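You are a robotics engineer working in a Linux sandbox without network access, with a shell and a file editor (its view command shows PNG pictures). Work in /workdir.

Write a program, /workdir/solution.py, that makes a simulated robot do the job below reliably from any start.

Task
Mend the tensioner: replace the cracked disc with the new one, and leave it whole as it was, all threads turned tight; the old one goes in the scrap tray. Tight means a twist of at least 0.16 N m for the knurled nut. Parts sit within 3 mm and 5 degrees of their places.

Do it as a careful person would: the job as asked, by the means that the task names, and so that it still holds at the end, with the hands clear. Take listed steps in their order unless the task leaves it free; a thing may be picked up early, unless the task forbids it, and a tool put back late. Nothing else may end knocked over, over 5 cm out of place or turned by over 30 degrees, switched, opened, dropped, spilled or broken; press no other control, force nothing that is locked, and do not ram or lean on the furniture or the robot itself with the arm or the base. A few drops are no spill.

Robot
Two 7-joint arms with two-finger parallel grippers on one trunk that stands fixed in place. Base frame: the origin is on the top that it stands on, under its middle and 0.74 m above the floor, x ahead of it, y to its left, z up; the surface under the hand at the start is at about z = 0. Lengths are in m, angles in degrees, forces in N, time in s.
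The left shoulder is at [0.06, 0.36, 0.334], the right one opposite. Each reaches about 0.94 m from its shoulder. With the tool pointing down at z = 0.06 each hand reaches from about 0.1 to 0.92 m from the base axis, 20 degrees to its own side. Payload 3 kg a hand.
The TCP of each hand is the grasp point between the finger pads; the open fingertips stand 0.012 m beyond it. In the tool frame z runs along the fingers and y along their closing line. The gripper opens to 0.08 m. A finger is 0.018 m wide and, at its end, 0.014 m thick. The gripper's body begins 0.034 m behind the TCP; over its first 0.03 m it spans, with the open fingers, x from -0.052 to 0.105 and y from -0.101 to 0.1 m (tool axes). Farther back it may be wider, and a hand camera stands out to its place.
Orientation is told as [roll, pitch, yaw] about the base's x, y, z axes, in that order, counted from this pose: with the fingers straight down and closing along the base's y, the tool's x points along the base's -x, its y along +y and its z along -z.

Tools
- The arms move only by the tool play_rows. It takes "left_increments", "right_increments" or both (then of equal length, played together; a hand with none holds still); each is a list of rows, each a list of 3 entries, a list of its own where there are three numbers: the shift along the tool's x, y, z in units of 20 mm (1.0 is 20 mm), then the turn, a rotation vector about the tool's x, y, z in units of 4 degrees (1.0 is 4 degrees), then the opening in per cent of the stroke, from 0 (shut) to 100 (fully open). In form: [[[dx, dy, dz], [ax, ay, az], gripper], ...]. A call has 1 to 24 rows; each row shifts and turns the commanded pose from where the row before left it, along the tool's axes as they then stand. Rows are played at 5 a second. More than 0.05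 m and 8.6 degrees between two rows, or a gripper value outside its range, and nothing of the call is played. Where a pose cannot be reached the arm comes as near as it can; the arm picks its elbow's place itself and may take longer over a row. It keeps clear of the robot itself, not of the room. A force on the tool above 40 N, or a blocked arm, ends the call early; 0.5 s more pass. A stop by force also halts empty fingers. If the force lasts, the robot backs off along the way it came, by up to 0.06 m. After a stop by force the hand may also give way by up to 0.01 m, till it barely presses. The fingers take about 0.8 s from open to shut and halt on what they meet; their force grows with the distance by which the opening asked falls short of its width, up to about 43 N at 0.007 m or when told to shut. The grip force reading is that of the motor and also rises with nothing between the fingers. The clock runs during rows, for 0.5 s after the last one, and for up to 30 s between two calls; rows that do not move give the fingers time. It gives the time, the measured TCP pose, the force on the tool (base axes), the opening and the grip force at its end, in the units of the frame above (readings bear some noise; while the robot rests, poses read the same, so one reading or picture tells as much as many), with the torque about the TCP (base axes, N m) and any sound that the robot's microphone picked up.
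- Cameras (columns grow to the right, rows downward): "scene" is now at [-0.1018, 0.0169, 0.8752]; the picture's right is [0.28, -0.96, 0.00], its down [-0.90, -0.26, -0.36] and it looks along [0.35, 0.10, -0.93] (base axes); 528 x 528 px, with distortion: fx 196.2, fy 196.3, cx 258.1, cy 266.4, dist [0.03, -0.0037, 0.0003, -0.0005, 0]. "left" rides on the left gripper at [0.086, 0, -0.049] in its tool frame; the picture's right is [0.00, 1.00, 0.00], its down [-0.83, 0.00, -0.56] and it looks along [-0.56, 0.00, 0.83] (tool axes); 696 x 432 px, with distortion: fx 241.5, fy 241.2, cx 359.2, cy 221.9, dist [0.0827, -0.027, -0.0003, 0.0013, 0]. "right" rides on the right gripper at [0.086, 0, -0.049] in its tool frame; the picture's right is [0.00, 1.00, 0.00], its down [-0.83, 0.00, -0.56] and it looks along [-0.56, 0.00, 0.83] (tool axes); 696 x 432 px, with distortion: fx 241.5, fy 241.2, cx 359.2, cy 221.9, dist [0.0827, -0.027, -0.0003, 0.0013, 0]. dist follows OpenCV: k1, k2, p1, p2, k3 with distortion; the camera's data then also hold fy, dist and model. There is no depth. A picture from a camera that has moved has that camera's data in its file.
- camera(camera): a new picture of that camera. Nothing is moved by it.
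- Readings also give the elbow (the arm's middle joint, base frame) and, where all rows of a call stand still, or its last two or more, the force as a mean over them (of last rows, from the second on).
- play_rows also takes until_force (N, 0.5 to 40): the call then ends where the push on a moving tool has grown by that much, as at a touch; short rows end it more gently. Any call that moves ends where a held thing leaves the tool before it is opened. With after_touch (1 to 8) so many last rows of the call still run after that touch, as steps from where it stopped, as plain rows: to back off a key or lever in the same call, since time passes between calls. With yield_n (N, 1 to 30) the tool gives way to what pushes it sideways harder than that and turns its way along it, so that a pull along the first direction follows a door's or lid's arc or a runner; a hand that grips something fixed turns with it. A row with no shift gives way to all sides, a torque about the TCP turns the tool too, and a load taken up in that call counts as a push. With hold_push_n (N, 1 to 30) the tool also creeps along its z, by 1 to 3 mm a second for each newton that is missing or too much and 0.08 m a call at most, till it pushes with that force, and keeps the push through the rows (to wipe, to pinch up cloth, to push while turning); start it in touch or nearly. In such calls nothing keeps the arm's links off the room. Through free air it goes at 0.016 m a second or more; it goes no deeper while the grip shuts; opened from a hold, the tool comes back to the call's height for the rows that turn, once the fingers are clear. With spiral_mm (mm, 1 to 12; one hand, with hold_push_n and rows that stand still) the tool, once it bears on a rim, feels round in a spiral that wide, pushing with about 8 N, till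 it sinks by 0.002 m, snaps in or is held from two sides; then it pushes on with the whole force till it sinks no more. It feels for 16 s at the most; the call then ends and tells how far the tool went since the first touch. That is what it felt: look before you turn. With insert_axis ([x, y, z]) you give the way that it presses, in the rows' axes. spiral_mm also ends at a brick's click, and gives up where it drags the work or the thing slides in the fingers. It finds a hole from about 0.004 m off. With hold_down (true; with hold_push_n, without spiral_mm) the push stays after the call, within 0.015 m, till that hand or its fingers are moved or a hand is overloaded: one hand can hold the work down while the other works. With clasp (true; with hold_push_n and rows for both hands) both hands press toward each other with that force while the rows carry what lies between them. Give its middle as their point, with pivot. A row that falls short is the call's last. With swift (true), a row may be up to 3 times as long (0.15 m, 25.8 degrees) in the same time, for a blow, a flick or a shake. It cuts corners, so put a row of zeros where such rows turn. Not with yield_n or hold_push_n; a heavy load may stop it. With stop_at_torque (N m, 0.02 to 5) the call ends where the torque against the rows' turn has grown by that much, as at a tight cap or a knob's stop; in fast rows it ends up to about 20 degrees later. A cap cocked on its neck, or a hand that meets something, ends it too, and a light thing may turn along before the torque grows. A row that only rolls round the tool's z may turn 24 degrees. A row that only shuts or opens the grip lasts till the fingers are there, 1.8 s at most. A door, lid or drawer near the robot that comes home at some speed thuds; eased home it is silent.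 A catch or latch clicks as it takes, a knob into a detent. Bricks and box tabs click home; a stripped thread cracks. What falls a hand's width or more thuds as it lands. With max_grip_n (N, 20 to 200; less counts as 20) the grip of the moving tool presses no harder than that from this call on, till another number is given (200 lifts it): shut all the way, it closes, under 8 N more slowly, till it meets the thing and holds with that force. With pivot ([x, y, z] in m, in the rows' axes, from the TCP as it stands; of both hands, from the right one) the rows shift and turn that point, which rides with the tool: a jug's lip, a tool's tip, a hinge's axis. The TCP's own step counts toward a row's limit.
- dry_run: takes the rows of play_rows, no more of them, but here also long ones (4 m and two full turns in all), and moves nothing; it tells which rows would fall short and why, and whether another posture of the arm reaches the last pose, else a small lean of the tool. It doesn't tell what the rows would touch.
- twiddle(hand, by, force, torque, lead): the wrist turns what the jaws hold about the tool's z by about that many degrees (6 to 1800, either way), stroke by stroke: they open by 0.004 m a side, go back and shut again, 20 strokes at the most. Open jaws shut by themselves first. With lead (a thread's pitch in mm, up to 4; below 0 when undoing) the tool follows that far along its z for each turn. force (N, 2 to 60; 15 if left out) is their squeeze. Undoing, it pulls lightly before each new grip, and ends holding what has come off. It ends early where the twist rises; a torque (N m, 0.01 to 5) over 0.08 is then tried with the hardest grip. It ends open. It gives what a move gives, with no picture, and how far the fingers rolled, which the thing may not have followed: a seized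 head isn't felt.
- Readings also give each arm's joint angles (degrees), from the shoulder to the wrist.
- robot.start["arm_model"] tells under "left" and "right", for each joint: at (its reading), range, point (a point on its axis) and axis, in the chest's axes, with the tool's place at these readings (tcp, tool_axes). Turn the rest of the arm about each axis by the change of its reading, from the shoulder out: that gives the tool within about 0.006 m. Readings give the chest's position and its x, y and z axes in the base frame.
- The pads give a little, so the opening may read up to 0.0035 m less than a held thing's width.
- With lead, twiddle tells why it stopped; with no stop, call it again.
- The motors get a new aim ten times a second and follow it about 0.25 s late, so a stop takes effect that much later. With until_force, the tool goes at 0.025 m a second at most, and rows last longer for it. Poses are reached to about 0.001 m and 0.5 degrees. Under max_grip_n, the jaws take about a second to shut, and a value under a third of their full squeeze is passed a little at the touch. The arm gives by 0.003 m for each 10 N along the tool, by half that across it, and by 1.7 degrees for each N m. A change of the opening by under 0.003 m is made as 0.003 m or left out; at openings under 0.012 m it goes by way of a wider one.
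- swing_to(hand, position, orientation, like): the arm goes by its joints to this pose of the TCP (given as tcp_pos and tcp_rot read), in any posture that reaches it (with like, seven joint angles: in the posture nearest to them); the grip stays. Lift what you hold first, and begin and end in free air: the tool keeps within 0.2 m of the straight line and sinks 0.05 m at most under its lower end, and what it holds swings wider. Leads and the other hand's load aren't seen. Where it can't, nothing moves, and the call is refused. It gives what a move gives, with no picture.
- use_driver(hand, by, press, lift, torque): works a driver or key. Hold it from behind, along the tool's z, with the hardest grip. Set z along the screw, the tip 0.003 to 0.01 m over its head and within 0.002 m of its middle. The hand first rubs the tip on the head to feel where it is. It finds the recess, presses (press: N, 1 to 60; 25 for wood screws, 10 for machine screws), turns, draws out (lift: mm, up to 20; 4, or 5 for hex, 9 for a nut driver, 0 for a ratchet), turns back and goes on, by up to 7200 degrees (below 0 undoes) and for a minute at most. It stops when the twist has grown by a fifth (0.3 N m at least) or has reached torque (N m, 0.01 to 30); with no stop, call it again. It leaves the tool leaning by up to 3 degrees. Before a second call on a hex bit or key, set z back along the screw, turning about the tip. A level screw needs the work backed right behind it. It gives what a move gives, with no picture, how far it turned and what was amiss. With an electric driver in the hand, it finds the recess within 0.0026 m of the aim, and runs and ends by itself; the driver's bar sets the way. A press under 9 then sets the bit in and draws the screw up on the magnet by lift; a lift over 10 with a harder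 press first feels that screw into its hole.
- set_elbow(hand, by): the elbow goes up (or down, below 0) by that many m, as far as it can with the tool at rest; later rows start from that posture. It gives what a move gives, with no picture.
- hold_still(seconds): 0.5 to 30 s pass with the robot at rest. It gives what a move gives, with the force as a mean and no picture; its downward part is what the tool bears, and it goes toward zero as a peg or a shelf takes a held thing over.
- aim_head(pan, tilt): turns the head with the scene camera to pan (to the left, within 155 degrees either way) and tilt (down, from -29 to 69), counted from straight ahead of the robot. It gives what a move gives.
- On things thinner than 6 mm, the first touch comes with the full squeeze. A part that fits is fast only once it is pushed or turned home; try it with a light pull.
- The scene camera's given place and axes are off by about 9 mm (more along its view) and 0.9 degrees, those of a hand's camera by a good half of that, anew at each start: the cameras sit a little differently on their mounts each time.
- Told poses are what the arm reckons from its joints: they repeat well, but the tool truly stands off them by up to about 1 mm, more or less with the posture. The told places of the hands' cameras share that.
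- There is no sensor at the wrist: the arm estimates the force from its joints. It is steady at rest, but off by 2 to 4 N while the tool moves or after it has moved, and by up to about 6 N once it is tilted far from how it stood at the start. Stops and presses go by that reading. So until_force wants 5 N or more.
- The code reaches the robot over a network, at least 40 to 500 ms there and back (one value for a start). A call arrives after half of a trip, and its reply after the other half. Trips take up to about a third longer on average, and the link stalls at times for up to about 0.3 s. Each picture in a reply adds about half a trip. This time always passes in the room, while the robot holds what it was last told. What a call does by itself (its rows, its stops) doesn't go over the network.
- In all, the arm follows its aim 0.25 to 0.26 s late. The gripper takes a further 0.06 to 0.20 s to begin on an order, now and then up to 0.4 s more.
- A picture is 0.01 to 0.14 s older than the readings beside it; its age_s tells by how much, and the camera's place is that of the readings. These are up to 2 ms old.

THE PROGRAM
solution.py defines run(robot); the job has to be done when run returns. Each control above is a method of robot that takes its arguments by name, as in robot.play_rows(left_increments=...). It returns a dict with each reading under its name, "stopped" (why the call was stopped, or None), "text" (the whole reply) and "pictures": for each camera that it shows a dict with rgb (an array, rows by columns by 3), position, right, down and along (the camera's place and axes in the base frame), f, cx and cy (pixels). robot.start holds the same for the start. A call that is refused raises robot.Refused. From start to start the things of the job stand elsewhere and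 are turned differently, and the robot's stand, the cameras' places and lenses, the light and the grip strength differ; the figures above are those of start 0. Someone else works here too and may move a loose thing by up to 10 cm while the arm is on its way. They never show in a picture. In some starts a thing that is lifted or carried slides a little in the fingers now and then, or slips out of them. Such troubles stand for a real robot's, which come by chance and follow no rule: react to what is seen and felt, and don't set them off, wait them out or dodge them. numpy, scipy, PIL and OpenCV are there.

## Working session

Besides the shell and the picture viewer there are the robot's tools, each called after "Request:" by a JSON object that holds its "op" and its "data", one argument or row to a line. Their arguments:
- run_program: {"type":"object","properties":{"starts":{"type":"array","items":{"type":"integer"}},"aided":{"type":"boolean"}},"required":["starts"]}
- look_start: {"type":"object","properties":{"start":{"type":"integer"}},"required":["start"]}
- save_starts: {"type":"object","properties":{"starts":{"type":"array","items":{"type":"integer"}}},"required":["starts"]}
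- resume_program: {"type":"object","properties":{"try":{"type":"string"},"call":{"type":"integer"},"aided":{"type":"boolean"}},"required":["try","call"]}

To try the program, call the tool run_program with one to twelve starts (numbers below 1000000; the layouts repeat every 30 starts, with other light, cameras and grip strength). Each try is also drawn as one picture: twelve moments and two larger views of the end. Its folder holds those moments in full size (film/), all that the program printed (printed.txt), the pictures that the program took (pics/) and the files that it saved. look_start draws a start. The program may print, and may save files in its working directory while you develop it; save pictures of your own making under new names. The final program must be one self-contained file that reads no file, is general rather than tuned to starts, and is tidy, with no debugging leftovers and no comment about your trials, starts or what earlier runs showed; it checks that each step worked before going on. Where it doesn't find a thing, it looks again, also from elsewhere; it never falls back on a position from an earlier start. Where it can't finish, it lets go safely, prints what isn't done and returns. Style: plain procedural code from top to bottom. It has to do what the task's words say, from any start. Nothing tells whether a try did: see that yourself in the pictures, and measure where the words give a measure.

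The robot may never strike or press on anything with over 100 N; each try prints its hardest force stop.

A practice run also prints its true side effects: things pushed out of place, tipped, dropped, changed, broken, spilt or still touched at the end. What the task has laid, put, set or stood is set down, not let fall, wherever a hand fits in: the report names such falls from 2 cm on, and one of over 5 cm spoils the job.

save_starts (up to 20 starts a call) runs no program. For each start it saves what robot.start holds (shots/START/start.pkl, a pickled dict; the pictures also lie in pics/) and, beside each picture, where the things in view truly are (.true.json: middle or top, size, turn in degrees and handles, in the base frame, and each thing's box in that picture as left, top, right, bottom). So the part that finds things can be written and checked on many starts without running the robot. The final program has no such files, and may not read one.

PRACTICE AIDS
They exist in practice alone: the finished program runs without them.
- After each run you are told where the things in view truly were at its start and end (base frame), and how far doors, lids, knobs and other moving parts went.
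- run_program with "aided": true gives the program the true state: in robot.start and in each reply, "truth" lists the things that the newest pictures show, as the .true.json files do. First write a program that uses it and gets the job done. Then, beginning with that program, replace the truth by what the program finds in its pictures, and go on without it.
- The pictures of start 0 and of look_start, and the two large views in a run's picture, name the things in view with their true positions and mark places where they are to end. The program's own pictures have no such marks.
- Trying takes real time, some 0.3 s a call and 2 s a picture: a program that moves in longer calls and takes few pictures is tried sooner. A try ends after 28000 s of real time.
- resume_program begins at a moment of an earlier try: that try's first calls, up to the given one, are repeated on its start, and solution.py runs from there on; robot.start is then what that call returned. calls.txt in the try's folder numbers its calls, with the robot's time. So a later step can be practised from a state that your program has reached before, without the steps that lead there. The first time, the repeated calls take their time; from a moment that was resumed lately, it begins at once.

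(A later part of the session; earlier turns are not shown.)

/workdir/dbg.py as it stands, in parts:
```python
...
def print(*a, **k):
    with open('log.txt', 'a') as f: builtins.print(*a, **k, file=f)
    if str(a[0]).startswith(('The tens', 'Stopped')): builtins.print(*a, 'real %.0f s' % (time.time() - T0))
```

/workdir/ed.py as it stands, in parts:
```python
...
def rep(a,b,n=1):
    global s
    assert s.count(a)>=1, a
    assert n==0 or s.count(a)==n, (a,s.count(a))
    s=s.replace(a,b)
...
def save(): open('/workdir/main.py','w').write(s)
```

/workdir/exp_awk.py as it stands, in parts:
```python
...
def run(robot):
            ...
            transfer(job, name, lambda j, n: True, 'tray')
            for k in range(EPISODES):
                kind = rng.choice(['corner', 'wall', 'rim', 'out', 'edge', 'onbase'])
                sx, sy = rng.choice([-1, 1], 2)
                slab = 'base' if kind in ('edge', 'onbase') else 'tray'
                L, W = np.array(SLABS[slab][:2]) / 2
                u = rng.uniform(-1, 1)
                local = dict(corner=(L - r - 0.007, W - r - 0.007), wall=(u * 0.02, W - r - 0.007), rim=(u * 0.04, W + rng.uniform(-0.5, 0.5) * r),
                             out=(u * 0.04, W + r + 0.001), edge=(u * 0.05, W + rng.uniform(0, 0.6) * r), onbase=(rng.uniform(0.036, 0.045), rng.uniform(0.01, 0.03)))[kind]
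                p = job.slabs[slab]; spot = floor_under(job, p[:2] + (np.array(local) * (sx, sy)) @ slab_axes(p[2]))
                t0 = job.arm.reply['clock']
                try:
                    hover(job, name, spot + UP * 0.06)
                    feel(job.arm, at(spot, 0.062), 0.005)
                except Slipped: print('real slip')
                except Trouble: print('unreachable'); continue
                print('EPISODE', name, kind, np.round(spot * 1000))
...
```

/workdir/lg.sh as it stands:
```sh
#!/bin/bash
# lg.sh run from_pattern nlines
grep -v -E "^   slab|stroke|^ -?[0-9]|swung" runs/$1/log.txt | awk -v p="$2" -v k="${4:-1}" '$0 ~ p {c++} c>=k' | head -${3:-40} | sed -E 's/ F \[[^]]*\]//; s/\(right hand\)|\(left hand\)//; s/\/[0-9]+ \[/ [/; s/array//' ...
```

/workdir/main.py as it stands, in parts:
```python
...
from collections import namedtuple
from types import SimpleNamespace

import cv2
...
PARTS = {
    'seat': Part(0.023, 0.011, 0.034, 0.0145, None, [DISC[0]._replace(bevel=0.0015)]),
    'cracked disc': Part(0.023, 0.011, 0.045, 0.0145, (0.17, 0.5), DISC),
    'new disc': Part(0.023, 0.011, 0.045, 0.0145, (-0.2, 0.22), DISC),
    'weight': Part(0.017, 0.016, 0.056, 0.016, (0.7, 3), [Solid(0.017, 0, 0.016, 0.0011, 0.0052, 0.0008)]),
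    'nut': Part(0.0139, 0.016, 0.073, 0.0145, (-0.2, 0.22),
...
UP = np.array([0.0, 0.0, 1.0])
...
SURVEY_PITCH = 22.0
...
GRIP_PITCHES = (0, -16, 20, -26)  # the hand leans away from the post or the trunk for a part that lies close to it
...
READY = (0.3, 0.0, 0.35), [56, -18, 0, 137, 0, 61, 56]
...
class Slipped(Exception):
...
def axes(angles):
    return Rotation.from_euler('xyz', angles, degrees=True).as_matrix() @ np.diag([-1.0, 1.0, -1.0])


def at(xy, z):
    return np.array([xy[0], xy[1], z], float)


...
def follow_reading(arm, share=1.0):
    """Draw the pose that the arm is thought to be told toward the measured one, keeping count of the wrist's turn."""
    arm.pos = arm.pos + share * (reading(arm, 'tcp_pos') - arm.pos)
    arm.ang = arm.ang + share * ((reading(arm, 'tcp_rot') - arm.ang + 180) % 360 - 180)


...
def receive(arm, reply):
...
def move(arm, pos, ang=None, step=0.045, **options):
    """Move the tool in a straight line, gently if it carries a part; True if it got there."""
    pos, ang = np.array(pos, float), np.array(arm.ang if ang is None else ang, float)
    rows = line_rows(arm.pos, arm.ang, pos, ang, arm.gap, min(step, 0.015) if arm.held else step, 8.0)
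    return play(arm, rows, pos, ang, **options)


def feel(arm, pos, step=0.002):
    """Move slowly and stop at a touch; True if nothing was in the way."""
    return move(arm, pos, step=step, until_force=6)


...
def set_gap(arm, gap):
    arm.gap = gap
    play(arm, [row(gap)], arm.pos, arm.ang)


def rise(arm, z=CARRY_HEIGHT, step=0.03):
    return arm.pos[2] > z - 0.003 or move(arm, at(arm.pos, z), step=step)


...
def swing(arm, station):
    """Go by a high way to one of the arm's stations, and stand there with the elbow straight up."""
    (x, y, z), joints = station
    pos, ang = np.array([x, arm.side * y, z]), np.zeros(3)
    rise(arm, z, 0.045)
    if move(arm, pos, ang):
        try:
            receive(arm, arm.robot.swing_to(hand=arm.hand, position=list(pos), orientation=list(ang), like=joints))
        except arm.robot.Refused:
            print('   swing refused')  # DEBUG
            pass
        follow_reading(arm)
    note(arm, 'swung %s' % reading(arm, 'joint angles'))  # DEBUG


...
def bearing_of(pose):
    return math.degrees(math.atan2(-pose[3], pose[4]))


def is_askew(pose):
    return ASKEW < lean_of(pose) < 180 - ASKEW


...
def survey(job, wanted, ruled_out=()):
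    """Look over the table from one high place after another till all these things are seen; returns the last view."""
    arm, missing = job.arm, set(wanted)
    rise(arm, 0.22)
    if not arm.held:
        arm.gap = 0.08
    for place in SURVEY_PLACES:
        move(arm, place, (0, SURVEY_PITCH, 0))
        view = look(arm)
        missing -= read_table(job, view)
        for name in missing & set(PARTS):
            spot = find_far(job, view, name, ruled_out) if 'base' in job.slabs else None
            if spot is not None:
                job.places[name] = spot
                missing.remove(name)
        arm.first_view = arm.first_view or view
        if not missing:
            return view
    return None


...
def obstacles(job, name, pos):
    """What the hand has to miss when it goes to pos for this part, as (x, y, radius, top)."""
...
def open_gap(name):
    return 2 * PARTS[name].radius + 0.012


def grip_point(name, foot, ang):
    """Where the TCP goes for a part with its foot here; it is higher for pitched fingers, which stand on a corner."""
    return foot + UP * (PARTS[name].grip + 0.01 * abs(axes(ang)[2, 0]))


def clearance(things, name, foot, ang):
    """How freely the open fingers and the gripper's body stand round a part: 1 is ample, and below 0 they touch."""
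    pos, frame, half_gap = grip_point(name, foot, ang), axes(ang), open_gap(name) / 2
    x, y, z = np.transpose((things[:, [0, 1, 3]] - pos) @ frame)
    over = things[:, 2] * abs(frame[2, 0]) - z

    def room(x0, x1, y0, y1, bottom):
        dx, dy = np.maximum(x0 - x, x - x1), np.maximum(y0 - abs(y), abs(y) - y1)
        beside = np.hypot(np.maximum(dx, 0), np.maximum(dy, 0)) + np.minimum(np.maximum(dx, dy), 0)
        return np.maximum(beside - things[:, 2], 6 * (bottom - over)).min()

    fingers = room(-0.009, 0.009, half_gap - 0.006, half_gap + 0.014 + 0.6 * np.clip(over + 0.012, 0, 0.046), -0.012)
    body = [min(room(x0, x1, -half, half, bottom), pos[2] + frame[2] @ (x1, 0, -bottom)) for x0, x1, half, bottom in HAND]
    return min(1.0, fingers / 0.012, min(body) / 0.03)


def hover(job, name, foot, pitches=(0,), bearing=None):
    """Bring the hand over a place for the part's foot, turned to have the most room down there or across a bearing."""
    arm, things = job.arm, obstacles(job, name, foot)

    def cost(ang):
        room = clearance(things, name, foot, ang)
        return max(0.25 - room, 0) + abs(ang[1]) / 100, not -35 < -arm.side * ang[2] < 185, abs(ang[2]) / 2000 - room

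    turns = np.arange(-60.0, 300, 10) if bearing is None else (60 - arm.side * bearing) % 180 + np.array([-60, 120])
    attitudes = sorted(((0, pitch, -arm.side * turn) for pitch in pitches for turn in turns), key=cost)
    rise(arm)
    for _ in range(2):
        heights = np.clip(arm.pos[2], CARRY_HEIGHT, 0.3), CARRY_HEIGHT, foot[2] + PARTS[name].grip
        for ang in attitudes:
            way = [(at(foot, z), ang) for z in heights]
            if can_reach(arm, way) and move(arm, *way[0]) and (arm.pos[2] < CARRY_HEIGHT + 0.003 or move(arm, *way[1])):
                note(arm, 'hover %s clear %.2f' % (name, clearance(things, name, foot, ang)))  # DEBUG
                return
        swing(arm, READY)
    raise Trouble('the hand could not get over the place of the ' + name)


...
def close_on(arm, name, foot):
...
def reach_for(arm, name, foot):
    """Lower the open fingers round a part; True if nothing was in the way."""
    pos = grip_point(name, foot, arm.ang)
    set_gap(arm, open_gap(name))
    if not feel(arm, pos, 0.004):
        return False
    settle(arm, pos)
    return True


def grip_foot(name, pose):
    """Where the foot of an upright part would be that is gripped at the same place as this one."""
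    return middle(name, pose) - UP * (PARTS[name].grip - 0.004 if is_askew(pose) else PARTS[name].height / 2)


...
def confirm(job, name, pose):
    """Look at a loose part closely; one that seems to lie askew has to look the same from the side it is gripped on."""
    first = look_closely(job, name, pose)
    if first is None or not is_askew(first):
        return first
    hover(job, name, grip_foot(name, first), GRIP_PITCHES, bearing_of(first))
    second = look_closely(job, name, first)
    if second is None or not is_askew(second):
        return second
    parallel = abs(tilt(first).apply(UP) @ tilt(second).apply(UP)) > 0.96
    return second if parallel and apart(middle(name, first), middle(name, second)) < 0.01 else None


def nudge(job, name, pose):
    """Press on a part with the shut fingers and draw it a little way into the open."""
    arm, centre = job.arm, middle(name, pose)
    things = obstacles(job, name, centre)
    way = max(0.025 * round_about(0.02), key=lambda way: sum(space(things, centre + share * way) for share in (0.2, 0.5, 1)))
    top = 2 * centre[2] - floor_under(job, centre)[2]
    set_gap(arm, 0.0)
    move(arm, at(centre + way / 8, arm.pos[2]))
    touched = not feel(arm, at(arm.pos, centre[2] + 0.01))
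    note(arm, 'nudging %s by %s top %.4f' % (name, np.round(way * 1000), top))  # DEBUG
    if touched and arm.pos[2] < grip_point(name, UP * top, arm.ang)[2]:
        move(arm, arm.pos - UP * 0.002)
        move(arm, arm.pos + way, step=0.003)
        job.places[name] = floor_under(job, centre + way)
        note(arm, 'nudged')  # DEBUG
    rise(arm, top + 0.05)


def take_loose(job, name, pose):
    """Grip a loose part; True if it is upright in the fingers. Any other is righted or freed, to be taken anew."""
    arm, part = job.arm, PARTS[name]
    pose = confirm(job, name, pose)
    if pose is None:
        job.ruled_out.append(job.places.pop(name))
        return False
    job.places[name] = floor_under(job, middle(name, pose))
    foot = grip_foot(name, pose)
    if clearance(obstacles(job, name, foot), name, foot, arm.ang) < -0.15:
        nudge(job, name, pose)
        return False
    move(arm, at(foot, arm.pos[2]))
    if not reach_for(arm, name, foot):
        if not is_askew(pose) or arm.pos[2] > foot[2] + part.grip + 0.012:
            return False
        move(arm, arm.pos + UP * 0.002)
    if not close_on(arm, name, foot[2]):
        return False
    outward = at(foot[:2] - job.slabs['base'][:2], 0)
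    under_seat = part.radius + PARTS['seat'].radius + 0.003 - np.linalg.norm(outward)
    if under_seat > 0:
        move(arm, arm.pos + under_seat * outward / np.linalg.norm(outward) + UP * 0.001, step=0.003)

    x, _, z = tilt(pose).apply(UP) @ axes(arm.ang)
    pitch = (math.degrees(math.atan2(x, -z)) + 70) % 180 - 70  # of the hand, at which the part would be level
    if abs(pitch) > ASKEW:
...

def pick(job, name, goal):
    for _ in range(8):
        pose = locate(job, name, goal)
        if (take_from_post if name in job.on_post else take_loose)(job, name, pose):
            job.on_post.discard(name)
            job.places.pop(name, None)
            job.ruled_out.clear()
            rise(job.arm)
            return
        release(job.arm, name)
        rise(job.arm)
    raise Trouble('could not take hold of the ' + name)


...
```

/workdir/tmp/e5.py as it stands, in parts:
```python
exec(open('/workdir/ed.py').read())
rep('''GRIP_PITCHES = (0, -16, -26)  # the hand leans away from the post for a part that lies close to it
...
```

View /workdir/tmp/a.png

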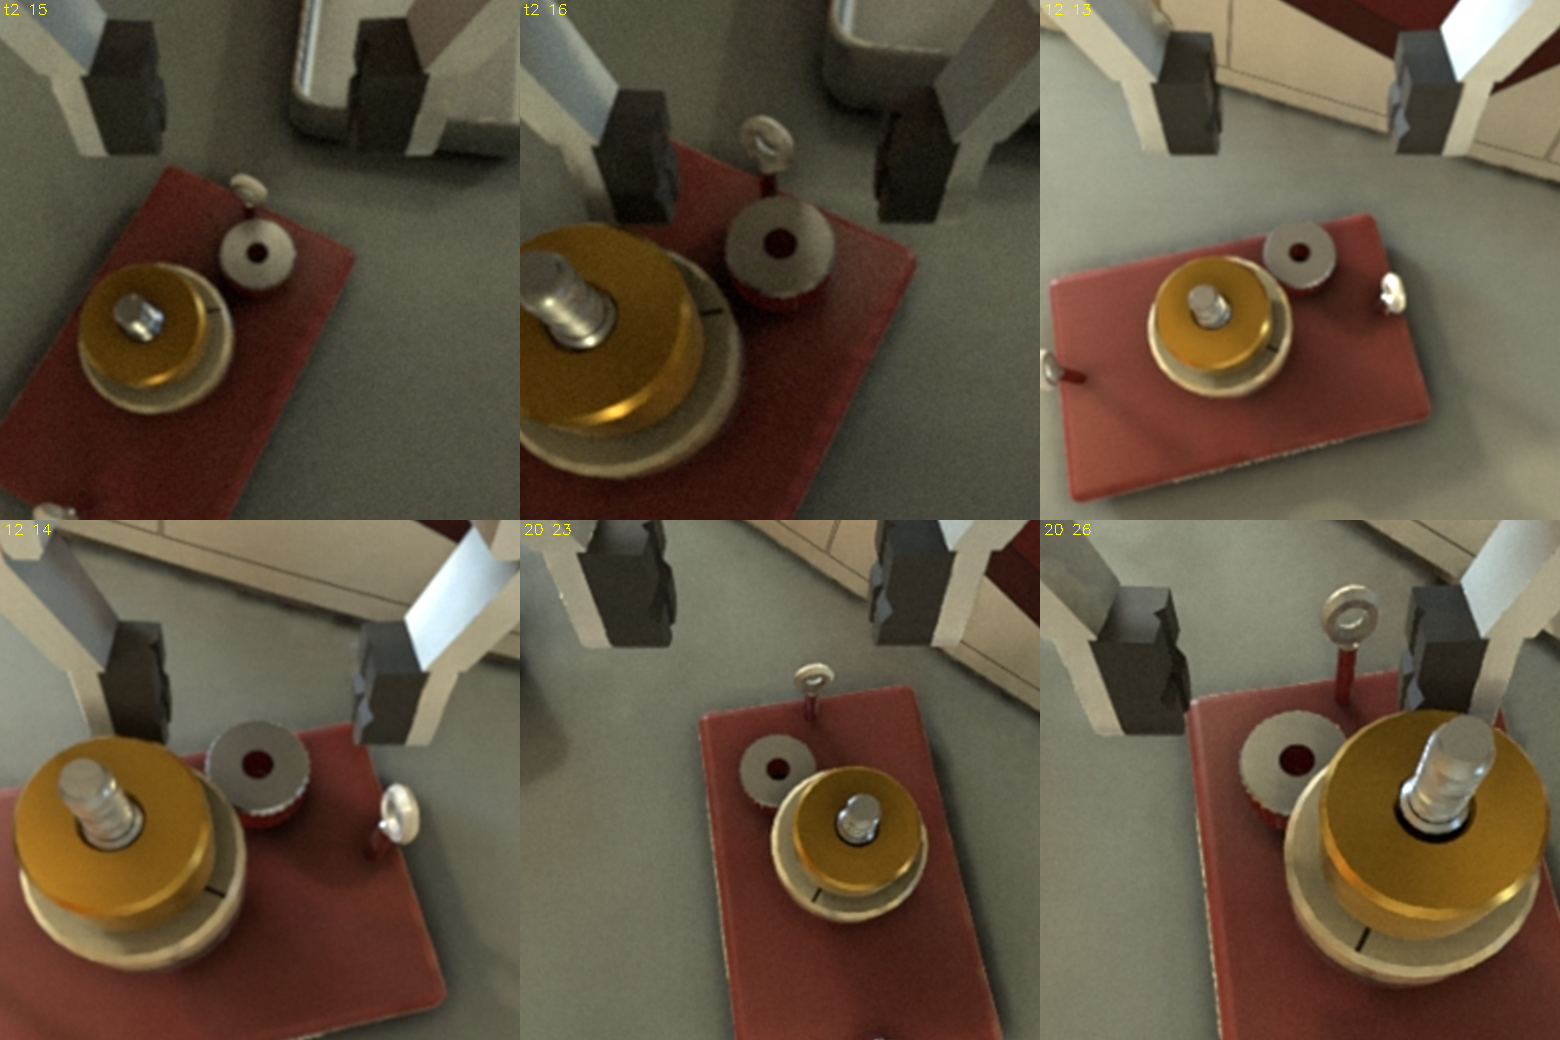

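```bash
cd /workdir && ./lg.sh 028_start3 "EPISODE cracked disc edge" 30; echo ======; ./lg.sh 028_start18 "EPISODE weight edge" 75 | grep -v "^   askew"
```

```text
EPISODE cracked disc edge [223. -84.  18.]
l hover cracked disc clear 1.00 t840 [223.1, -84.7, 124.8] [-0.2, -16.1, -9.9] w 0.0366 0.1 
  v65 t842 [223.0, -85.0, 125.0] -10
   find cracked disc 17 0.55 None False
   askew cracked disc ['0.94/35', '0.94/36', '0.94/37']
l hover cracked disc clear -0.15 t850 [216.2, -82.0, 125.1] [0.0, -26.2, 40.1] w 0.0366 0.0 
  v66 t851 [216.0, -81.0, 125.0] 40
   find cracked disc 14 0.55 None False
   askew cracked disc ['0.99/35', '0.99/35', '0.99/34']
  v67 t861 [218.0, -81.0, 56.0] 40
   askew cracked disc ['0.46/67', '0.44/80', '0.42/56']
   near cracked disc 0.46 0.31 [218.4 -79.4   0. ] 0 (([237.7, -84.7,  39.7]), 67)
l stop t870 [221.2, -79.2, 225.0] [0.1, -24.2, 38.1] w 0.0796 0.1 ['left hand out of reach, approached as far as the arm can: row 1 (row 1: joint 1, 7 at its end (1 is at
  v68 t871 [221.0, -79.0, 225.0] 38
   find cracked disc 14 0.55 None False
   changes []
l stop t875 [221.4, -79.2, 225.0] [0.5, -23.8, 37.9] w 0.0796 0.0 ['left hand out of reach, approached as far as the arm can: row 1 (row 1: joint 1, 7 at its end (1 is at
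  v69 t876 [221.0, -79.0, 225.0] 38
   find cracked disc 16 0.55 None False
   changes []
l stop t880 [221.9, -81.0, 225.8] [0.5, -22.8, 37.0] w 0.0796 0.1 ['left hand out of reach, approached as far as the arm can: row 1 (row 1: joint 1, 7 at its end (1 is at
  v70 t882 [222.0, -81.0, 226.0] 37
   find cracked disc 14 0.55 None False
   changes []
l stop t885 [223.6, -81.6, 225.9] [0.9, -22.4, 36.4] w 0.0796 0.0 ['left hand out of reach, approached as far as the arm can: row 1 (row 1: joint 1, 7 at its end (1 is at
  v71 t886 [224.0, -82.0, 226.0] 36
   find cracked disc 15 0.55 None False
   changes []
l stop t890 [223.7, -82.7, 227.9] [0.9, -22.4, 36.4] w 0.0796 0.0 ['left hand out of reach, approached as far as the arm can: row 1 (row 1: joint 1, 7 at its end (1 is at
l stop t891 [224.8, -81.6, 227.9] [0.9, -22.4, 36.4] w 0.0796 0.0 ['left hand out of reach, approached as far as the arm can: row 1 (row 1: joint 1, 7 at its end (1 is at
======
EPISODE weight edge [210.  23.   0.]
r hover weight clear -0.20 t519 [209.7, 22.8, 124.3] [0.2, -15.9, 40.0] w 0.0426 0.1 
      TRUE brass weight [0.173, 0.048, 0.018] 123
      TRUE knurled nut [0.153, 0.03, 0.008] 0
  v38 t520 [210.0, 23.0, 124.0] 40
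   find weight 21 0.55 None False
  v39 t532 [280.0, -0.0, 350.0] 0
   find weight 6 0.62 [172.2  51.6   0. ] 0
r hover weight clear 0.40 t539 [172.6, 51.5, 124.8] [0.0, 0.3, 40.0] w 0.0795 0.0 
  v40 t540 [172.0, 51.0, 125.0] 40
   find weight 18 0.55 None False
  v41 t550 [174.0, 50.0, 53.0] 40
   near weight 0.87 0.28 [177.6  55.4   0. ] 0 (([174.3,  43.6,  11.8]), 56)
r hover weight clear -0.15 t558 [174.4, 50.4, 124.8] [0.3, -0.2, 82.9] w 0.0455 0.0 
  v42 t562 [174.0, 51.0, 55.0] 83
   near weight 0.86 0.35 [174.9  53.8   0. ] 0 (([171.8,  42.7,  13.4]), 58)
r stop t571 [172.0, 49.0, 38.7] [-0.6, -0.2, 82.7] w 0.0455 0.1 ['stopped in row 6 : touch']
r hover weight clear 0.40 t577 [174.1, 50.1, 124.7] [0.4, 0.6, 30.1] w 0.0426 0.0 
      TRUE cracked disc [0.276, 0.042, 0.051] 0
  v43 t578 [174.0, 50.0, 125.0] 30
   find weight 16 0.55 None False
  v44 t588 [173.0, 49.0, 58.0] 30
   near weight 0.84 0.35 [179.5  55.    0. ] 0 (([171.9,  41.8,  13.8]), 60)
r hover weight clear -0.16 t602 [173.2, 49.4, 125.1] [0.0, 0.0, -97.1] w 0.0455 0.0 
  v45 t606 [173.0, 49.0, 57.0] -97
   near weight 0.85 0.42 [171.4  40.8   0. ] 0 (([173.5,  38. ,   4.6]), 43)
  v46 t626 [281.0, 0.0, 350.0] 0
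   find weight 2 0.55 None False
   changes [[172.0, 54.0], [266.0, 42.0]]
r hover weight clear -0.62 t636 [265.6, 41.8, 125.6] [0.0, 20.0, 169.9] w 0.0795 0.1 
  v47 t637 [266.0, 42.0, 125.0] 170
   find weight 15 0.55 None False
  v48 t652 [280.0, 0.0, 350.0] 0
   find weight 0 0.55 None False
   changes [[172.0, 54.0], [266.0, 42.0]]
  v49 t657 [220.0, 130.0, 300.0] 0
   find weight 32 0.55 None False
   changes []
  v50 t664 [220.0, -129.0, 300.0] 0
   find weight 24 0.55 None False
   changes []
  v51 t671 [340.0, -0.0, 329.0] 0
   find weight 28 0.55 None False
   changes []
r hover weight clear 1.00 t678 [275.7, 42.3, 125.3] [0.0, 0.1, 0.1] w 0.0795 0.0 
  v52 t679 [276.0, 42.0, 125.0] 0
   post weight 0.81 [275.9  42.5] None bare 0.81 home 0.67
  v53 t685 [280.0, 0.0, 350.0] 0
   find weight 5 0.66 [172.4  51.7   0. ] 0
r hover weight clear 0.40 t692 [172.3, 50.8, 124.6] [-0.2, 0.3, 39.7] w 0.0795 0.1 
  v54 t693 [172.0, 51.0, 125.0] 40
   find weight 17 0.55 None False
  v55 t703 [174.0, 49.0, 55.0] 40
   near weight 0.83 0.28 [178.   55.6   0. ] 0 (([173.4,  42.5,  13.1]), 58)
r hover weight clear -0.12 t712 [173.9, 49.1, 125.2] [0.2, -0.1, 83.9] w 0.0455 0.1 
  v56 t715 [174.0, 49.0, 56.0] 84
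   near weight 0.92 0.35 [175.2  54.2   0. ] 0 (([172.2,  43.3,  12.9]), 57)
r stop t724 [173.1, 50.4, 44.4] [-0.1, -0.1, 83.6] w 0.0455 0.0 ['stopped in row 5 : touch']
r hover weight clear 0.40 t730 [172.7, 49.8, 125.1] [0.1, 0.1, 29.8] w 0.0426 0.1 
  v57 t731 [173.0, 50.0, 125.0] 30
   find weight 23 0.55 None False
  v58 t741 [174.0, 49.0, 55.0] 30
```

```bash
cd /workdir && ./lg.sh 028_start18 "EPISODE cracked disc onbase" 60 | grep -v "^   askew"; echo =====;  ./lg.sh 028_start22 "nudged t482" 70 | grep -v "^   askew"
```

```text
EPISODE cracked disc onbase [235.  18.  18.]
r hover cracked disc clear 0.34 t1056 [234.5, 18.6, 125.8] [-0.3, -16.2, -0.3] w 0.0545 0.0 ['stops so far: 1, the hardest at 40 N']
      TRUE cracked disc [0.235, 0.018, 0.024] 0
  v81 t1058 [235.0, 18.0, 126.0] 0
   find cracked disc 39 0.91 [234.9  17.9  18. ] 0
  v82 t1064 [235.0, 18.0, 68.0] 0
   near cracked disc 0.97 0.96 [235.4  17.9  18. ] 0 (([235. ,  18. ,  18.3]), 0)
r stop t1068 [235.6, 17.8, 61.9] [-0.4, -16.1, -0.3] w 0.0574 0.1 ['stops so far: 1, the hardest at 40 N', 'stopped in row 4 : touch']
r hover cracked disc clear 0.33 t1072 [235.3, 17.9, 124.6] [0.3, -16.0, 0.1] w 0.0545 0.0 ['stops so far: 1, the hardest at 40 N']
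  v83 t1074 [235.0, 18.0, 124.0] 0
   find cracked disc 34 0.92 [234.8  17.9  18. ] 0
  v84 t1080 [234.0, 18.0, 68.0] 0
   near cracked disc 0.97 0.97 [235.1  18.2  18. ] 0 (([234.9,  18.2,  18.1]), 0)
r stop t1084 [235.5, 18.6, 62.3] [0.2, -16.0, 0.2] w 0.0574 0.0 ['stops so far: 1, the hardest at 40 N', 'stopped in row 4 : touch']
r hover cracked disc clear 0.36 t1089 [235.2, 19.5, 124.9] [0.2, -16.0, 0.2] w 0.0545 0.0 ['stops so far: 1, the hardest at 40 N']
  v85 t1090 [235.0, 20.0, 125.0] 0
   find cracked disc 33 0.95 [234.8  18.2  18. ] 0
  v86 t1096 [234.0, 18.0, 67.0] 0
   near cracked disc 0.93 0.93 [234.8  18.   18. ] 0 (([234.8,  18. ,  18. ]), 0)
r stop t1100 [235.1, 18.1, 62.2] [0.1, -16.0, 0.1] w 0.0574 0.0 ['stops so far: 1, the hardest at 40 N', 'stopped in row 3 : touch']
r hover cracked disc clear 0.38 t1105 [234.7, 17.4, 124.5] [0.1, -16.0, 0.1] w 0.0545 0.0 ['stops so far: 1, the hardest at 40 N']
  v87 t1106 [235.0, 17.0, 124.0] 0
   find cracked disc 29 0.93 [234.8  17.8  18. ] 0
  v88 t1112 [234.0, 17.0, 68.0] 0
   near cracked disc 0.97 0.97 [235.1  18.   18. ] 0 (([234.7,  18. ,  18.3]), 0)
r stop t1116 [235.6, 18.7, 61.9] [-0.1, -16.1, 0.0] w 0.0584 0.0 ['stops so far: 1, the hardest at 40 N', 'stopped in row 3 : touch']
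r hover cracked disc clear 0.36 t1120 [234.6, 17.5, 125.0] [0.0, -16.1, 0.0] w 0.0545 0.0 ['stops so far: 1, the hardest at 40 N']
  v89 t1122 [234.0, 18.0, 125.0] 0
   find cracked disc 30 0.93 [234.9  17.8  18. ] 0
  v90 t1128 [234.0, 17.0, 67.0] 0
   near cracked disc 0.96 0.97 [235.   18.1  18. ] 0 (([234.9,  18.1,  18.2]), 0)
r stop t1132 [235.2, 18.5, 61.9] [-0.1, -16.1, 0.0] w 0.0584 0.1 ['stops so far: 1, the hardest at 40 N', 'stopped in row 4 : touch']
r hover cracked disc clear 0.36 t1136 [234.6, 17.8, 124.6] [-0.1, -16.1, 0.0] w 0.0545 0.0 ['stops so far: 1, the hardest at 40 N']
  v91 t1137 [235.0, 18.0, 125.0] 0
   find cracked disc 34 0.92 [234.7  17.9  18. ] 0
  v92 t1143 [234.0, 18.0, 67.0] 0
   near cracked disc 0.96 0.96 [234.9  18.   18. ] 0 (([234.7,  18. ,  18.1]), 0)
r stop t1147 [234.9, 18.0, 61.7] [-0.2, -16.1, 0.0] w 0.0584 0.1 ['stops so far: 1, the hardest at 40 N', 'stopped in row 4 : touch']
r hover cracked disc clear 0.37 t1152 [235.4, 17.4, 125.1] [0.4, -16.0, -0.2] w 0.0545 0.0 ['stops so far: 1, the hardest at 40 N']
  v93 t1153 [235.0, 17.0, 125.0] 0
   find cracked disc 31 0.93 [234.9  18.   18. ] 0
  v94 t1159 [235.0, 18.0, 68.0] 0
   near cracked disc 0.97 0.95 [235.4  17.9  18. ] 0 (([235. ,  17.9,  18.3]), 0)
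r stop t1163 [234.9, 17.8, 62.1] [0.3, -16.0, -0.2] w 0.0584 0.2 ['stops so far: 1, the hardest at 40 N', 'stopped in row 3 : touch']
r hover cracked disc clear 0.33 t1167 [235.8, 17.7, 124.6] [0.3, -16.0, -0.2] w 0.0545 0.2 ['stops so far: 1, the hardest at 40 N']
  v95 t1168 [236.0, 18.0, 125.0] 0
   find cracked disc 31 0.89 [234.9  17.9  18. ] 0
  v96 t1174 [235.0, 18.0, 68.0] 0
   near cracked disc 0.96 0.96 [234.9  17.9  18. ] 0 (([234.9,  17.9,  18. ]), 0)
r stop t1178 [234.1, 18.1, 61.7] [0.1, -15.5, -0.1] w 0.0584 0.2 ['stops so far: 1, the hardest at 40 N', 'stopped in row 4 : touch']
FAIL could not take hold of the cracked disc
  v97 t1187 [279.0, 0.0, 350.0] 0
=====
r nudged t482 [279.0, 169.3, 33.1] [0.1, 0.4, -17.0] w 0.0 35.9 
r hover nut clear -0.15 t487 [277.6, 171.1, 125.3] [0.0, 0.1, -60.2] w 0.0371 0.1 
      TRUE knurled nut [0.273, 0.182, 0.012] 0
  v34 t488 [278.0, 171.0, 125.0] -60
   find nut 22 0.69 [272.4 182.5   4. ] 0
  v35 t498 [276.0, 176.0, 39.0] -60
   near nut 0.85 0.81 [272.6 182.1   4. ] 0 (([272.6, 181.6,   3.7]), 1)
r stop t507 [274.7, 179.8, 33.0] [0.1, 0.0, -59.9] w 0.0 35.2 ['stopped in row 6 : touch']
r nudging nut by [ 12. -22.   0.] top 0.0200 t507 [274.7, 179.8, 33.0] [0.1, 0.0, -59.9] w 0.0 35.2 ['stopped in row 6 : touch']
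r nudged t511 [287.2, 156.9, 31.9] [0.1, 0.1, -60.0] w 0.0 35.1 
r hover nut clear 0.40 t517 [284.1, 160.2, 124.9] [-0.3, 0.1, 29.9] w 0.0371 0.1 
      TRUE knurled nut [0.276, 0.177, 0.012] 0
  v36 t518 [284.0, 160.0, 125.0] 30
   find nut 26 0.79 [276.2 177.8   4. ] 0
r hover nut clear -0.44 t522 [275.5, 177.8, 124.7] [-0.1, 0.0, -60.0] w 0.0371 0.1 
  v37 t523 [276.0, 178.0, 125.0] -60
   find nut 18 0.80 [276.2 177.7   4. ] 0
  v38 t528 [276.0, 177.0, 54.0] -60
   near nut 0.86 0.80 [276.5 177.3   4. ] 0 (([277.1, 175.8,   2.6]), 2)
r stop t533 [277.9, 174.4, 33.0] [-0.1, 0.0, -60.3] w 0.0 34.9 ['stopped in row 12 : touch']
r nudging nut by [ 12. -22.   0.] top 0.0200 t533 [277.9, 174.4, 33.0] [-0.1, 0.0, -60.3] w 0.0 34.9 ['stopped in row 12 : touch']
r nudged t537 [290.6, 153.1, 30.8] [-0.1, 0.0, -60.3] w 0.0 34.7 
r hover nut clear 0.71 t543 [289.4, 155.4, 124.5] [-0.2, -0.2, 40.4] w 0.0371 0.0 
      TRUE knurled nut [0.277, 0.177, 0.012] 0
  v39 t544 [289.0, 155.0, 125.0] 40
   find nut 22 0.71 [277.  177.4   4. ] 0
r hover nut clear -0.39 t554 [276.3, 177.2, 124.4] [-0.2, 0.0, -60.1] w 0.0371 0.0 
  v40 t556 [276.0, 177.0, 124.0] -60
   find nut 16 0.81 [276.3 177.3   4. ] 0
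  v41 t560 [276.0, 177.0, 54.0] -60
   near nut 0.91 0.86 [277.  176.9   4. ] 0 (([277.7, 176.3,   3.3]), 1)
r stop t566 [278.9, 174.8, 32.9] [-0.2, 0.0, -59.9] w 0.0 35.7 ['stopped in row 13 : touch']
r nudging nut by [ 12. -22.   0.] top 0.0200 t566 [278.9, 174.8, 32.9] [-0.2, 0.0, -59.9] w 0.0 35.7 ['stopped in row 13 : touch']
r nudged t569 [291.8, 153.0, 33.2] [0.0, 0.3, -59.8] w 0.0 35.4 
r hover nut clear 0.75 t576 [289.5, 154.4, 124.4] [0.2, -0.2, 40.3] w 0.0371 0.0 
      TRUE knurled nut [0.279, 0.173, 0.012] 0
  v42 t577 [290.0, 154.0, 124.0] 40
   find nut 27 0.80 [279.1 173.5   4. ] 0
r hover nut clear -0.12 t578 [278.5, 172.8, 125.1] [0.1, -0.2, 40.1] w 0.0371 0.1 
  v43 t580 [279.0, 173.0, 125.0] 40
   find nut 24 0.81 [278.9 173.1   4. ] 0
  v44 t584 [279.0, 172.0, 53.0] 40
   near nut 0.83 0.79 [279.3 173.6   4. ] 0 (([281.2, 174.8,   2.1]), 2)
r stop t588 [279.6, 174.0, 37.7] [0.3, -0.2, 40.0] w 0.04 0.0 ['stopped in row 6 : touch']
r hover nut clear -0.12 t591 [278.9, 174.0, 125.4] [-0.5, 0.1, 40.0] w 0.0371 0.0 
  v45 t592 [279.0, 174.0, 125.0] 40
   find nut 20 0.81 [279.2 173.5   4. ] 0
  v46 t597 [279.0, 173.0, 53.0] 40
   near nut 0.90 0.87 [279.7 173.5   4. ] 0 (([281.2, 174.6,   2.3]), 1)
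r stop t601 [280.1, 173.5, 38.2] [-0.4, 0.2, 39.9] w 0.04 0.1 ['stopped in row 6 : touch']
FAIL could not take hold of the nut
r hover weight clear 1.00 t606 [345.6, -34.3, 124.0] [0.5, -0.1, 0.0] w 0.08 0.1 
  v47 t608 [346.0, -34.0, 124.0] 0
   post weight 0.90 [348.2 -35.3] 0.056 bare 0.73 home 0.90
      foot 0.0556
r closed on weight t617 [348.3, -35.6, 71.9] [0.4, -0.1, 0.1] w 0.0333 37.0 
      TRUE cracked disc [0.348, -0.036, 0.051] 0
  v48 t622 [348.0, -36.0, 124.0] 0
   post weight 0.91 [348.2 -35.1] None bare 0.91 home 0.76
r hover weight clear 1.00 t626 [345.3, 162.8, 124.7] [0.0, 0.0, 0.1] w 0.0333 36.2 
EPISODE weight rim [345. 162.   4.]
r hover weight clear 1.00 t634 [345.1, 162.2, 124.7] [0.0, 0.3, 80.2] w 0.0435 0.0 
      TRUE brass weight [0.322, 0.175, 0.012] 180
  v49 t635 [345.0, 162.0, 125.0] 80
   find weight 17 0.85 [322.1 175.8   4. ] 0
  v50 t643 [280.0, 0.0, 351.0] 0
r hover weight clear -0.51 t650 [322.2, 175.8, 124.3] [0.2, 0.0, 109.9] w 0.08 0.0 
```

```bash
cd /workdir && grep -m3 "out of reach" runs/028_start3/log.txt | cut -c1-400; cat ed.py; cp main.py old/main_v3d.py; python3 - <<'E'
exec(open('/workdir/ed.py').read())
rep('''    pos, frame, half_gap = grip_point(name, foot, ang), axes(ang), open_gap(name) / 2
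''','''    pos, frame, half_gap = grip_point(name, foot, ang), axes(ang), open_gap(name) / 2
    if abs(ang[1]) > 5:  # pitched fingers sweep over more on their way down than they cover in the end
        things = np.vstack([things - (0, 0, 0, higher) for higher in np.arange(0, 0.07, 0.012)])
''')
rep('''    rise(arm, z, 0.045)
    if move(arm, pos, ang):
        try:
            receive(arm, arm.robot.swing_to(hand=arm.hand, position=list(pos), orientation=list(ang), like=joints))
        except arm.robot.Refused:
            print('   swing refused')  # DEBUG
            pass
        follow_reading(arm)
''','''    rise(arm, z, 0.045)
    move(arm, pos, ang)
    with suppress(arm.robot.Refused):
        receive(arm, arm.robot.swing_to(hand=arm.hand, position=list(pos), orientation=list(ang), like=joints))
    follow_reading(arm)
''')
rep('''from types import SimpleNamespace
''','''from contextlib import suppress
from types import SimpleNamespace
''')
rep('''        move(arm, place, (0, SURVEY_PITCH, 0))
''','''        if not move(arm, place, (0, SURVEY_PITCH, 0)):
            swing(arm, READY)
            move(arm, place, (0, SURVEY_PITCH, 0))
''')
save()
E
grep -n "def follow_reading" -A5 main.py
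```

```text
l stop t870/1190 [221.2, -79.2, 225.0] [0.1, -24.2, 38.1] w 0.0796 0.1 F [-2.1, 0.9, -2.5] ['left hand out of reach, approached as far as the arm can: row 1 (row 1: joint 1, 7 at its end (1 is at the shoulder); short by 0.0']
l stop t875/1197 [221.4, -79.2, 225.0] [0.5, -23.8, 37.9] w 0.0796 0.0 F [-2.5, 1.1, -2.3] ['left hand out of reach, approached as far as the arm can: row 1 (row 1: joint 1, 7 at its end (1 is at the shoulder); short by 0.0']
l stop t880/1204 [221.9, -81.0, 225.8] [0.5, -22.8, 37.0] w 0.0796 0.1 F [-1.4, 0.1, -0.4] ['left hand out of reach, approached as far as the arm can: row 1 (row 1: joint 1, 7 at its end (1 is at the shoulder); short by 0.0']
import re
s=open('/workdir/main.py').read()
def rep(a,b,n=1):
    global s
    assert s.count(a)>=1, a
    assert n==0 or s.count(a)==n, (a,s.count(a))
    s=s.replace(a,b)
def fn(name,new):
    global s
    m=re.search(r'^def %s\(.*?(?=^def |^# -----|\Z)'%name,s,re.S|re.M)
    assert m,name
    s=s[:m.start()]+(new.strip('\n')+'\n\n\n' if new else '')+s[m.end():]
def save(): open('/workdir/main.py','w').write(s)
99:def follow_reading(arm, share=1.0):
100-    """Draw the pose that the arm is thought to be told toward the measured one, keeping count of the wrist's turn."""
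101-    arm.pos = arm.pos + share * (reading(arm, 'tcp_pos') - arm.pos)
102-    arm.ang = arm.ang + share * ((reading(arm, 'tcp_rot') - arm.ang + 180) % 360 - 180)
103-
104-
```

```bash
cd /workdir && grep -n -m2 -B8 "hardest at 40" runs/028_start18/log.txt | cut -c1-260; grep -c "hardest" runs/028_start*/log.txt
```

```text
260-   askew weight ['0.91/56', '0.91/58', '0.91/56']
261-  v61 t779 [174.0, 49.0, 54.0] 30
262-   askew weight ['0.93/57', '0.89/59', '0.86/59']
263-   near weight 0.93 0.36 [179.8  54.8   0. ] 0 (array([174.7,  43.3,  11.2]), 57)
264-r hover weight clear -0.17 t787/1028 [176.6, 50.3, 124.9] [0.6, 0.1, 82.1] w 0.0455 0.1 F [-0.5, 0.3, -0.6] 
265-  v62 t791 [175.0, 50.0, 54.0] 82
266-   askew weight ['0.88/58', '0.86/123', '0.84/57']
267-   near weight 0.88 0.32 [174.9  54.2   0. ] 0 (array([172. ,  42.6,  13.2]), 58)
268:r stop t800/1043 [173.0, 49.2, 45.8] [0.4, 0.1, 81.8] w 0.0455 0.1 F [-0.8, 1.5, -1.1] ['stops so far: 1, the hardest at 40 N', 'stopped in row 4 (right hand): the force on the tool passed its limit at 40 N (the readings are from after the stop)']
269:r hover weight clear 0.40 t805/1050 [173.0, 49.7, 124.6] [-0.1, 0.3, 30.0] w 0.0426 0.1 F [-0.1, 0.7, -2.7] ['stops so far: 1, the hardest at 40 N']
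runs/028_start11/log.txt:0
runs/028_start12/log.txt:0
runs/028_start18/log.txt:40
runs/028_start2/log.txt:0
runs/028_start20/log.txt:0
runs/028_start22/log.txt:0
runs/028_start3/log.txt:0
runs/028_start8/log.txt:0
```

```bash
cd /workdir && python3 - <<'E'
exec(open('/workdir/ed.py').read())
rep('''    with suppress(arm.robot.Refused):
        receive(arm, arm.robot.swing_to(hand=arm.hand, position=list(pos), orientation=list(ang), like=joints))
''','''    with suppress(arm.robot.Refused):
        receive(arm, arm.robot.swing_to(hand=arm.hand, position=list(pos), orientation=list(ang), like=joints))
        arm.ang = ang
''')
rep('''    set_gap(arm, open_gap(name))
    if not move(arm, grip_foot(name, pose) + UP * (part.grip + 0.035), step=0.025):
        return None
''','''    things, foot = obstacles(job, name, spot), grip_foot(name, pose)
    over = next((z for z in (0.035, 0.05, 0.065) if clearance(things, name, foot + UP * z, arm.ang) > 0.1), 0.08)
    set_gap(arm, open_gap(name))
    if not move(arm, foot + UP * (part.grip + over), step=0.025):
        return None
''')
rep('''    set_gap(arm, 0.0)
    move(arm, at(centre + way / 8, arm.pos[2]))
''','''    rise(arm)
    set_gap(arm, 0.0)
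    move(arm, at(centre + way / 8, arm.pos[2]))
''')
rep('''    touched = not feel(arm, at(arm.pos, centre[2] + 0.01))
''','''    touched = not feel(arm, at(arm.pos, centre[2] + 0.01), 0.003)
''')
rep('''    if clearance(obstacles(job, name, foot), name, foot, arm.ang) < -0.15:
        nudge(job, name, pose)
        return False
    move(arm, at(foot, arm.pos[2]))
    if not reach_for(arm, name, foot):
        if not is_askew(pose) or arm.pos[2] > foot[2] + part.grip + 0.012:
            return False
        move(arm, arm.pos + UP * 0.002)
    if not close_on(arm, name, foot[2]):
''','''    if not get_round(job, name, pose):
        nudge(job, name, pose)
        return False
    if not close_on(arm, name, foot[2]):
''')
rep('''def take_loose(job, name, pose):''','''def get_round(job, name, pose):
    """Bring the open fingers round a loose part; True if there was room. One that leans may stop them a little short."""
    arm, foot = job.arm, grip_foot(name, pose)
    if clearance(obstacles(job, name, foot), name, foot, arm.ang) < -0.15:
        return False
    move(arm, at(foot, arm.pos[2]))
    if reach_for(arm, name, foot):
        return True
    return is_askew(pose) and arm.pos[2] < foot[2] + PARTS[name].grip + 0.012 and move(arm, arm.pos + UP * 0.002)


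def take_loose(job, name, pose):''')
rep('''    hover(job, name, grip_foot(name, first), GRIP_PITCHES, bearing_of(first))
''','''    with suppress(Trouble):
        hover(job, name, grip_foot(name, first), GRIP_PITCHES, bearing_of(first))
''')
rep('''def pick(job, name, goal):
    for _ in range(8):''','''def pick(job, name, goal):
    for _ in range(12):''')
save()
E
sed -n '/^def confirm/,/^def turn_over/p' main.py
sed -e "s/kind = rng.choice(.*/kind = rng.choice(KINDS)/; s/onbase=(rng.uniform(0.036, 0.045), rng.uniform(0.01, 0.03))/onbase=(lambda a, d: (d * math.cos(a), d * math.sin(a)))(rng.uniform(0.2, 1.57), r + 0.025 + rng.uniform(0, 0.008))/" -i exp_awk.py; grep -n "KINDS\|onbase" exp_awk.py
```

```text
def confirm(job, name, pose):
    """Look at a loose part closely; one that seems to lie askew has to look the same from the side it is gripped on."""
    first = look_closely(job, name, pose)
    if first is None or not is_askew(first):
        return first
    with suppress(Trouble):
        hover(job, name, grip_foot(name, first), GRIP_PITCHES, bearing_of(first))
    second = look_closely(job, name, first)
    if second is None or not is_askew(second):
        return second
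    parallel = abs(tilt(first).apply(UP) @ tilt(second).apply(UP)) > 0.96
    return second if parallel and apart(middle(name, first), middle(name, second)) < 0.01 else None


def nudge(job, name, pose):
    """Press on a part with the shut fingers and draw it a little way into the open."""
    arm, centre = job.arm, middle(name, pose)
    things = obstacles(job, name, centre)
    way = max(0.025 * round_about(0.02), key=lambda way: sum(space(things, centre + share * way) for share in (0.2, 0.5, 1)))
    top = 2 * centre[2] - floor_under(job, centre)[2]
    rise(arm)
    set_gap(arm, 0.0)
    move(arm, at(centre + way / 8, arm.pos[2]))
    touched = not feel(arm, at(arm.pos, centre[2] + 0.01), 0.003)
    note(arm, 'nudging %s by %s top %.4f' % (name, np.round(way * 1000), top))  # DEBUG
    if touched and arm.pos[2] < grip_point(name, UP * top, arm.ang)[2]:
        move(arm, arm.pos - UP * 0.002)
        move(arm, arm.pos + way, step=0.003)
        job.places[name] = floor_under(job, centre + way)
        note(arm, 'nudged')  # DEBUG
    rise(arm, top + 0.05)


def get_round(job, name, pose):
    """Bring the open fingers round a loose part; True if there was room. One that leans may stop them a little short."""
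    arm, foot = job.arm, grip_foot(name, pose)
    if clearance(obstacles(job, name, foot), name, foot, arm.ang) < -0.15:
        return False
    move(arm, at(foot, arm.pos[2]))
    if reach_for(arm, name, foot):
        return True
    return is_askew(pose) and arm.pos[2] < foot[2] + PARTS[name].grip + 0.012 and move(arm, arm.pos + UP * 0.002)


def take_loose(job, name, pose):
    """Grip a loose part; True if it is upright in the fingers. Any other is righted or freed, to be taken anew."""
    arm, part = job.arm, PARTS[name]
    pose = confirm(job, name, pose)
    if pose is None:
        job.ruled_out.append(job.places.pop(name))
        return False
    job.places[name] = floor_under(job, middle(name, pose))
    foot = grip_foot(name, pose)
    if not get_round(job, name, pose):
        nudge(job, name, pose)
        return False
    if not close_on(arm, name, foot[2]):
        return False
    outward = at(foot[:2] - job.slabs['base'][:2], 0)
    under_seat = part.radius + PARTS['seat'].radius + 0.003 - np.linalg.norm(outward)
    if under_seat > 0:
        move(arm, arm.pos + under_seat * outward / np.linalg.norm(outward) + UP * 0.001, step=0.003)

    x, _, z = tilt(pose).apply(UP) @ axes(arm.ang)
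    pitch = (math.degrees(math.atan2(x, -z)) + 70) % 180 - 70  # of the hand, at which the part would be level
    if abs(pitch) > ASKEW:
        park(job, name, float(np.clip(pitch, LEAST_PITCH, MOST_PITCH)))
    elif name == 'nut' and z > 0:
        turn_over(job, name)
        park(job, name)
    return arm.held is not None


def turn_over(job, name):
21:                kind = rng.choice(KINDS)
23:                slab = 'base' if kind in ('edge', 'onbase') else 'tray'
27:                             out=(u * 0.04, W + r + 0.001), edge=(u * 0.05, W + rng.uniform(0, 0.6) * r), onbase=(lambda a, d: (d * math.cos(a), d * math.sin(a)))(rng.uniform(0.2, 1.57), r + 0.025 + rng.uniform(0, 0.008)))[kind]
```

```bash
cd /workdir && python3 - <<'E'
exec(open('/workdir/ed.py').read())
rep('''    with suppress(Trouble):
        hover(job, name, grip_foot(name, first), GRIP_PITCHES, bearing_of(first))
''','''    hover(job, name, grip_foot(name, first), GRIP_PITCHES, bearing_of(first))
''')
rep('''    rise(arm, top + 0.05)
''','''    rise(arm)
''')
save()
E
(cat main.py dbg.py; echo "SEED, PFLIP, EPISODES, KINDS = 1, 0, 2, ['onbase', 'onbase', 'edge']"; cat exp_slip.py; echo "LEFT[0] = 0"; cat exp_awk.py) > solution.py; python3 -m py_compile solution.py
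```

```text
(no output)
```

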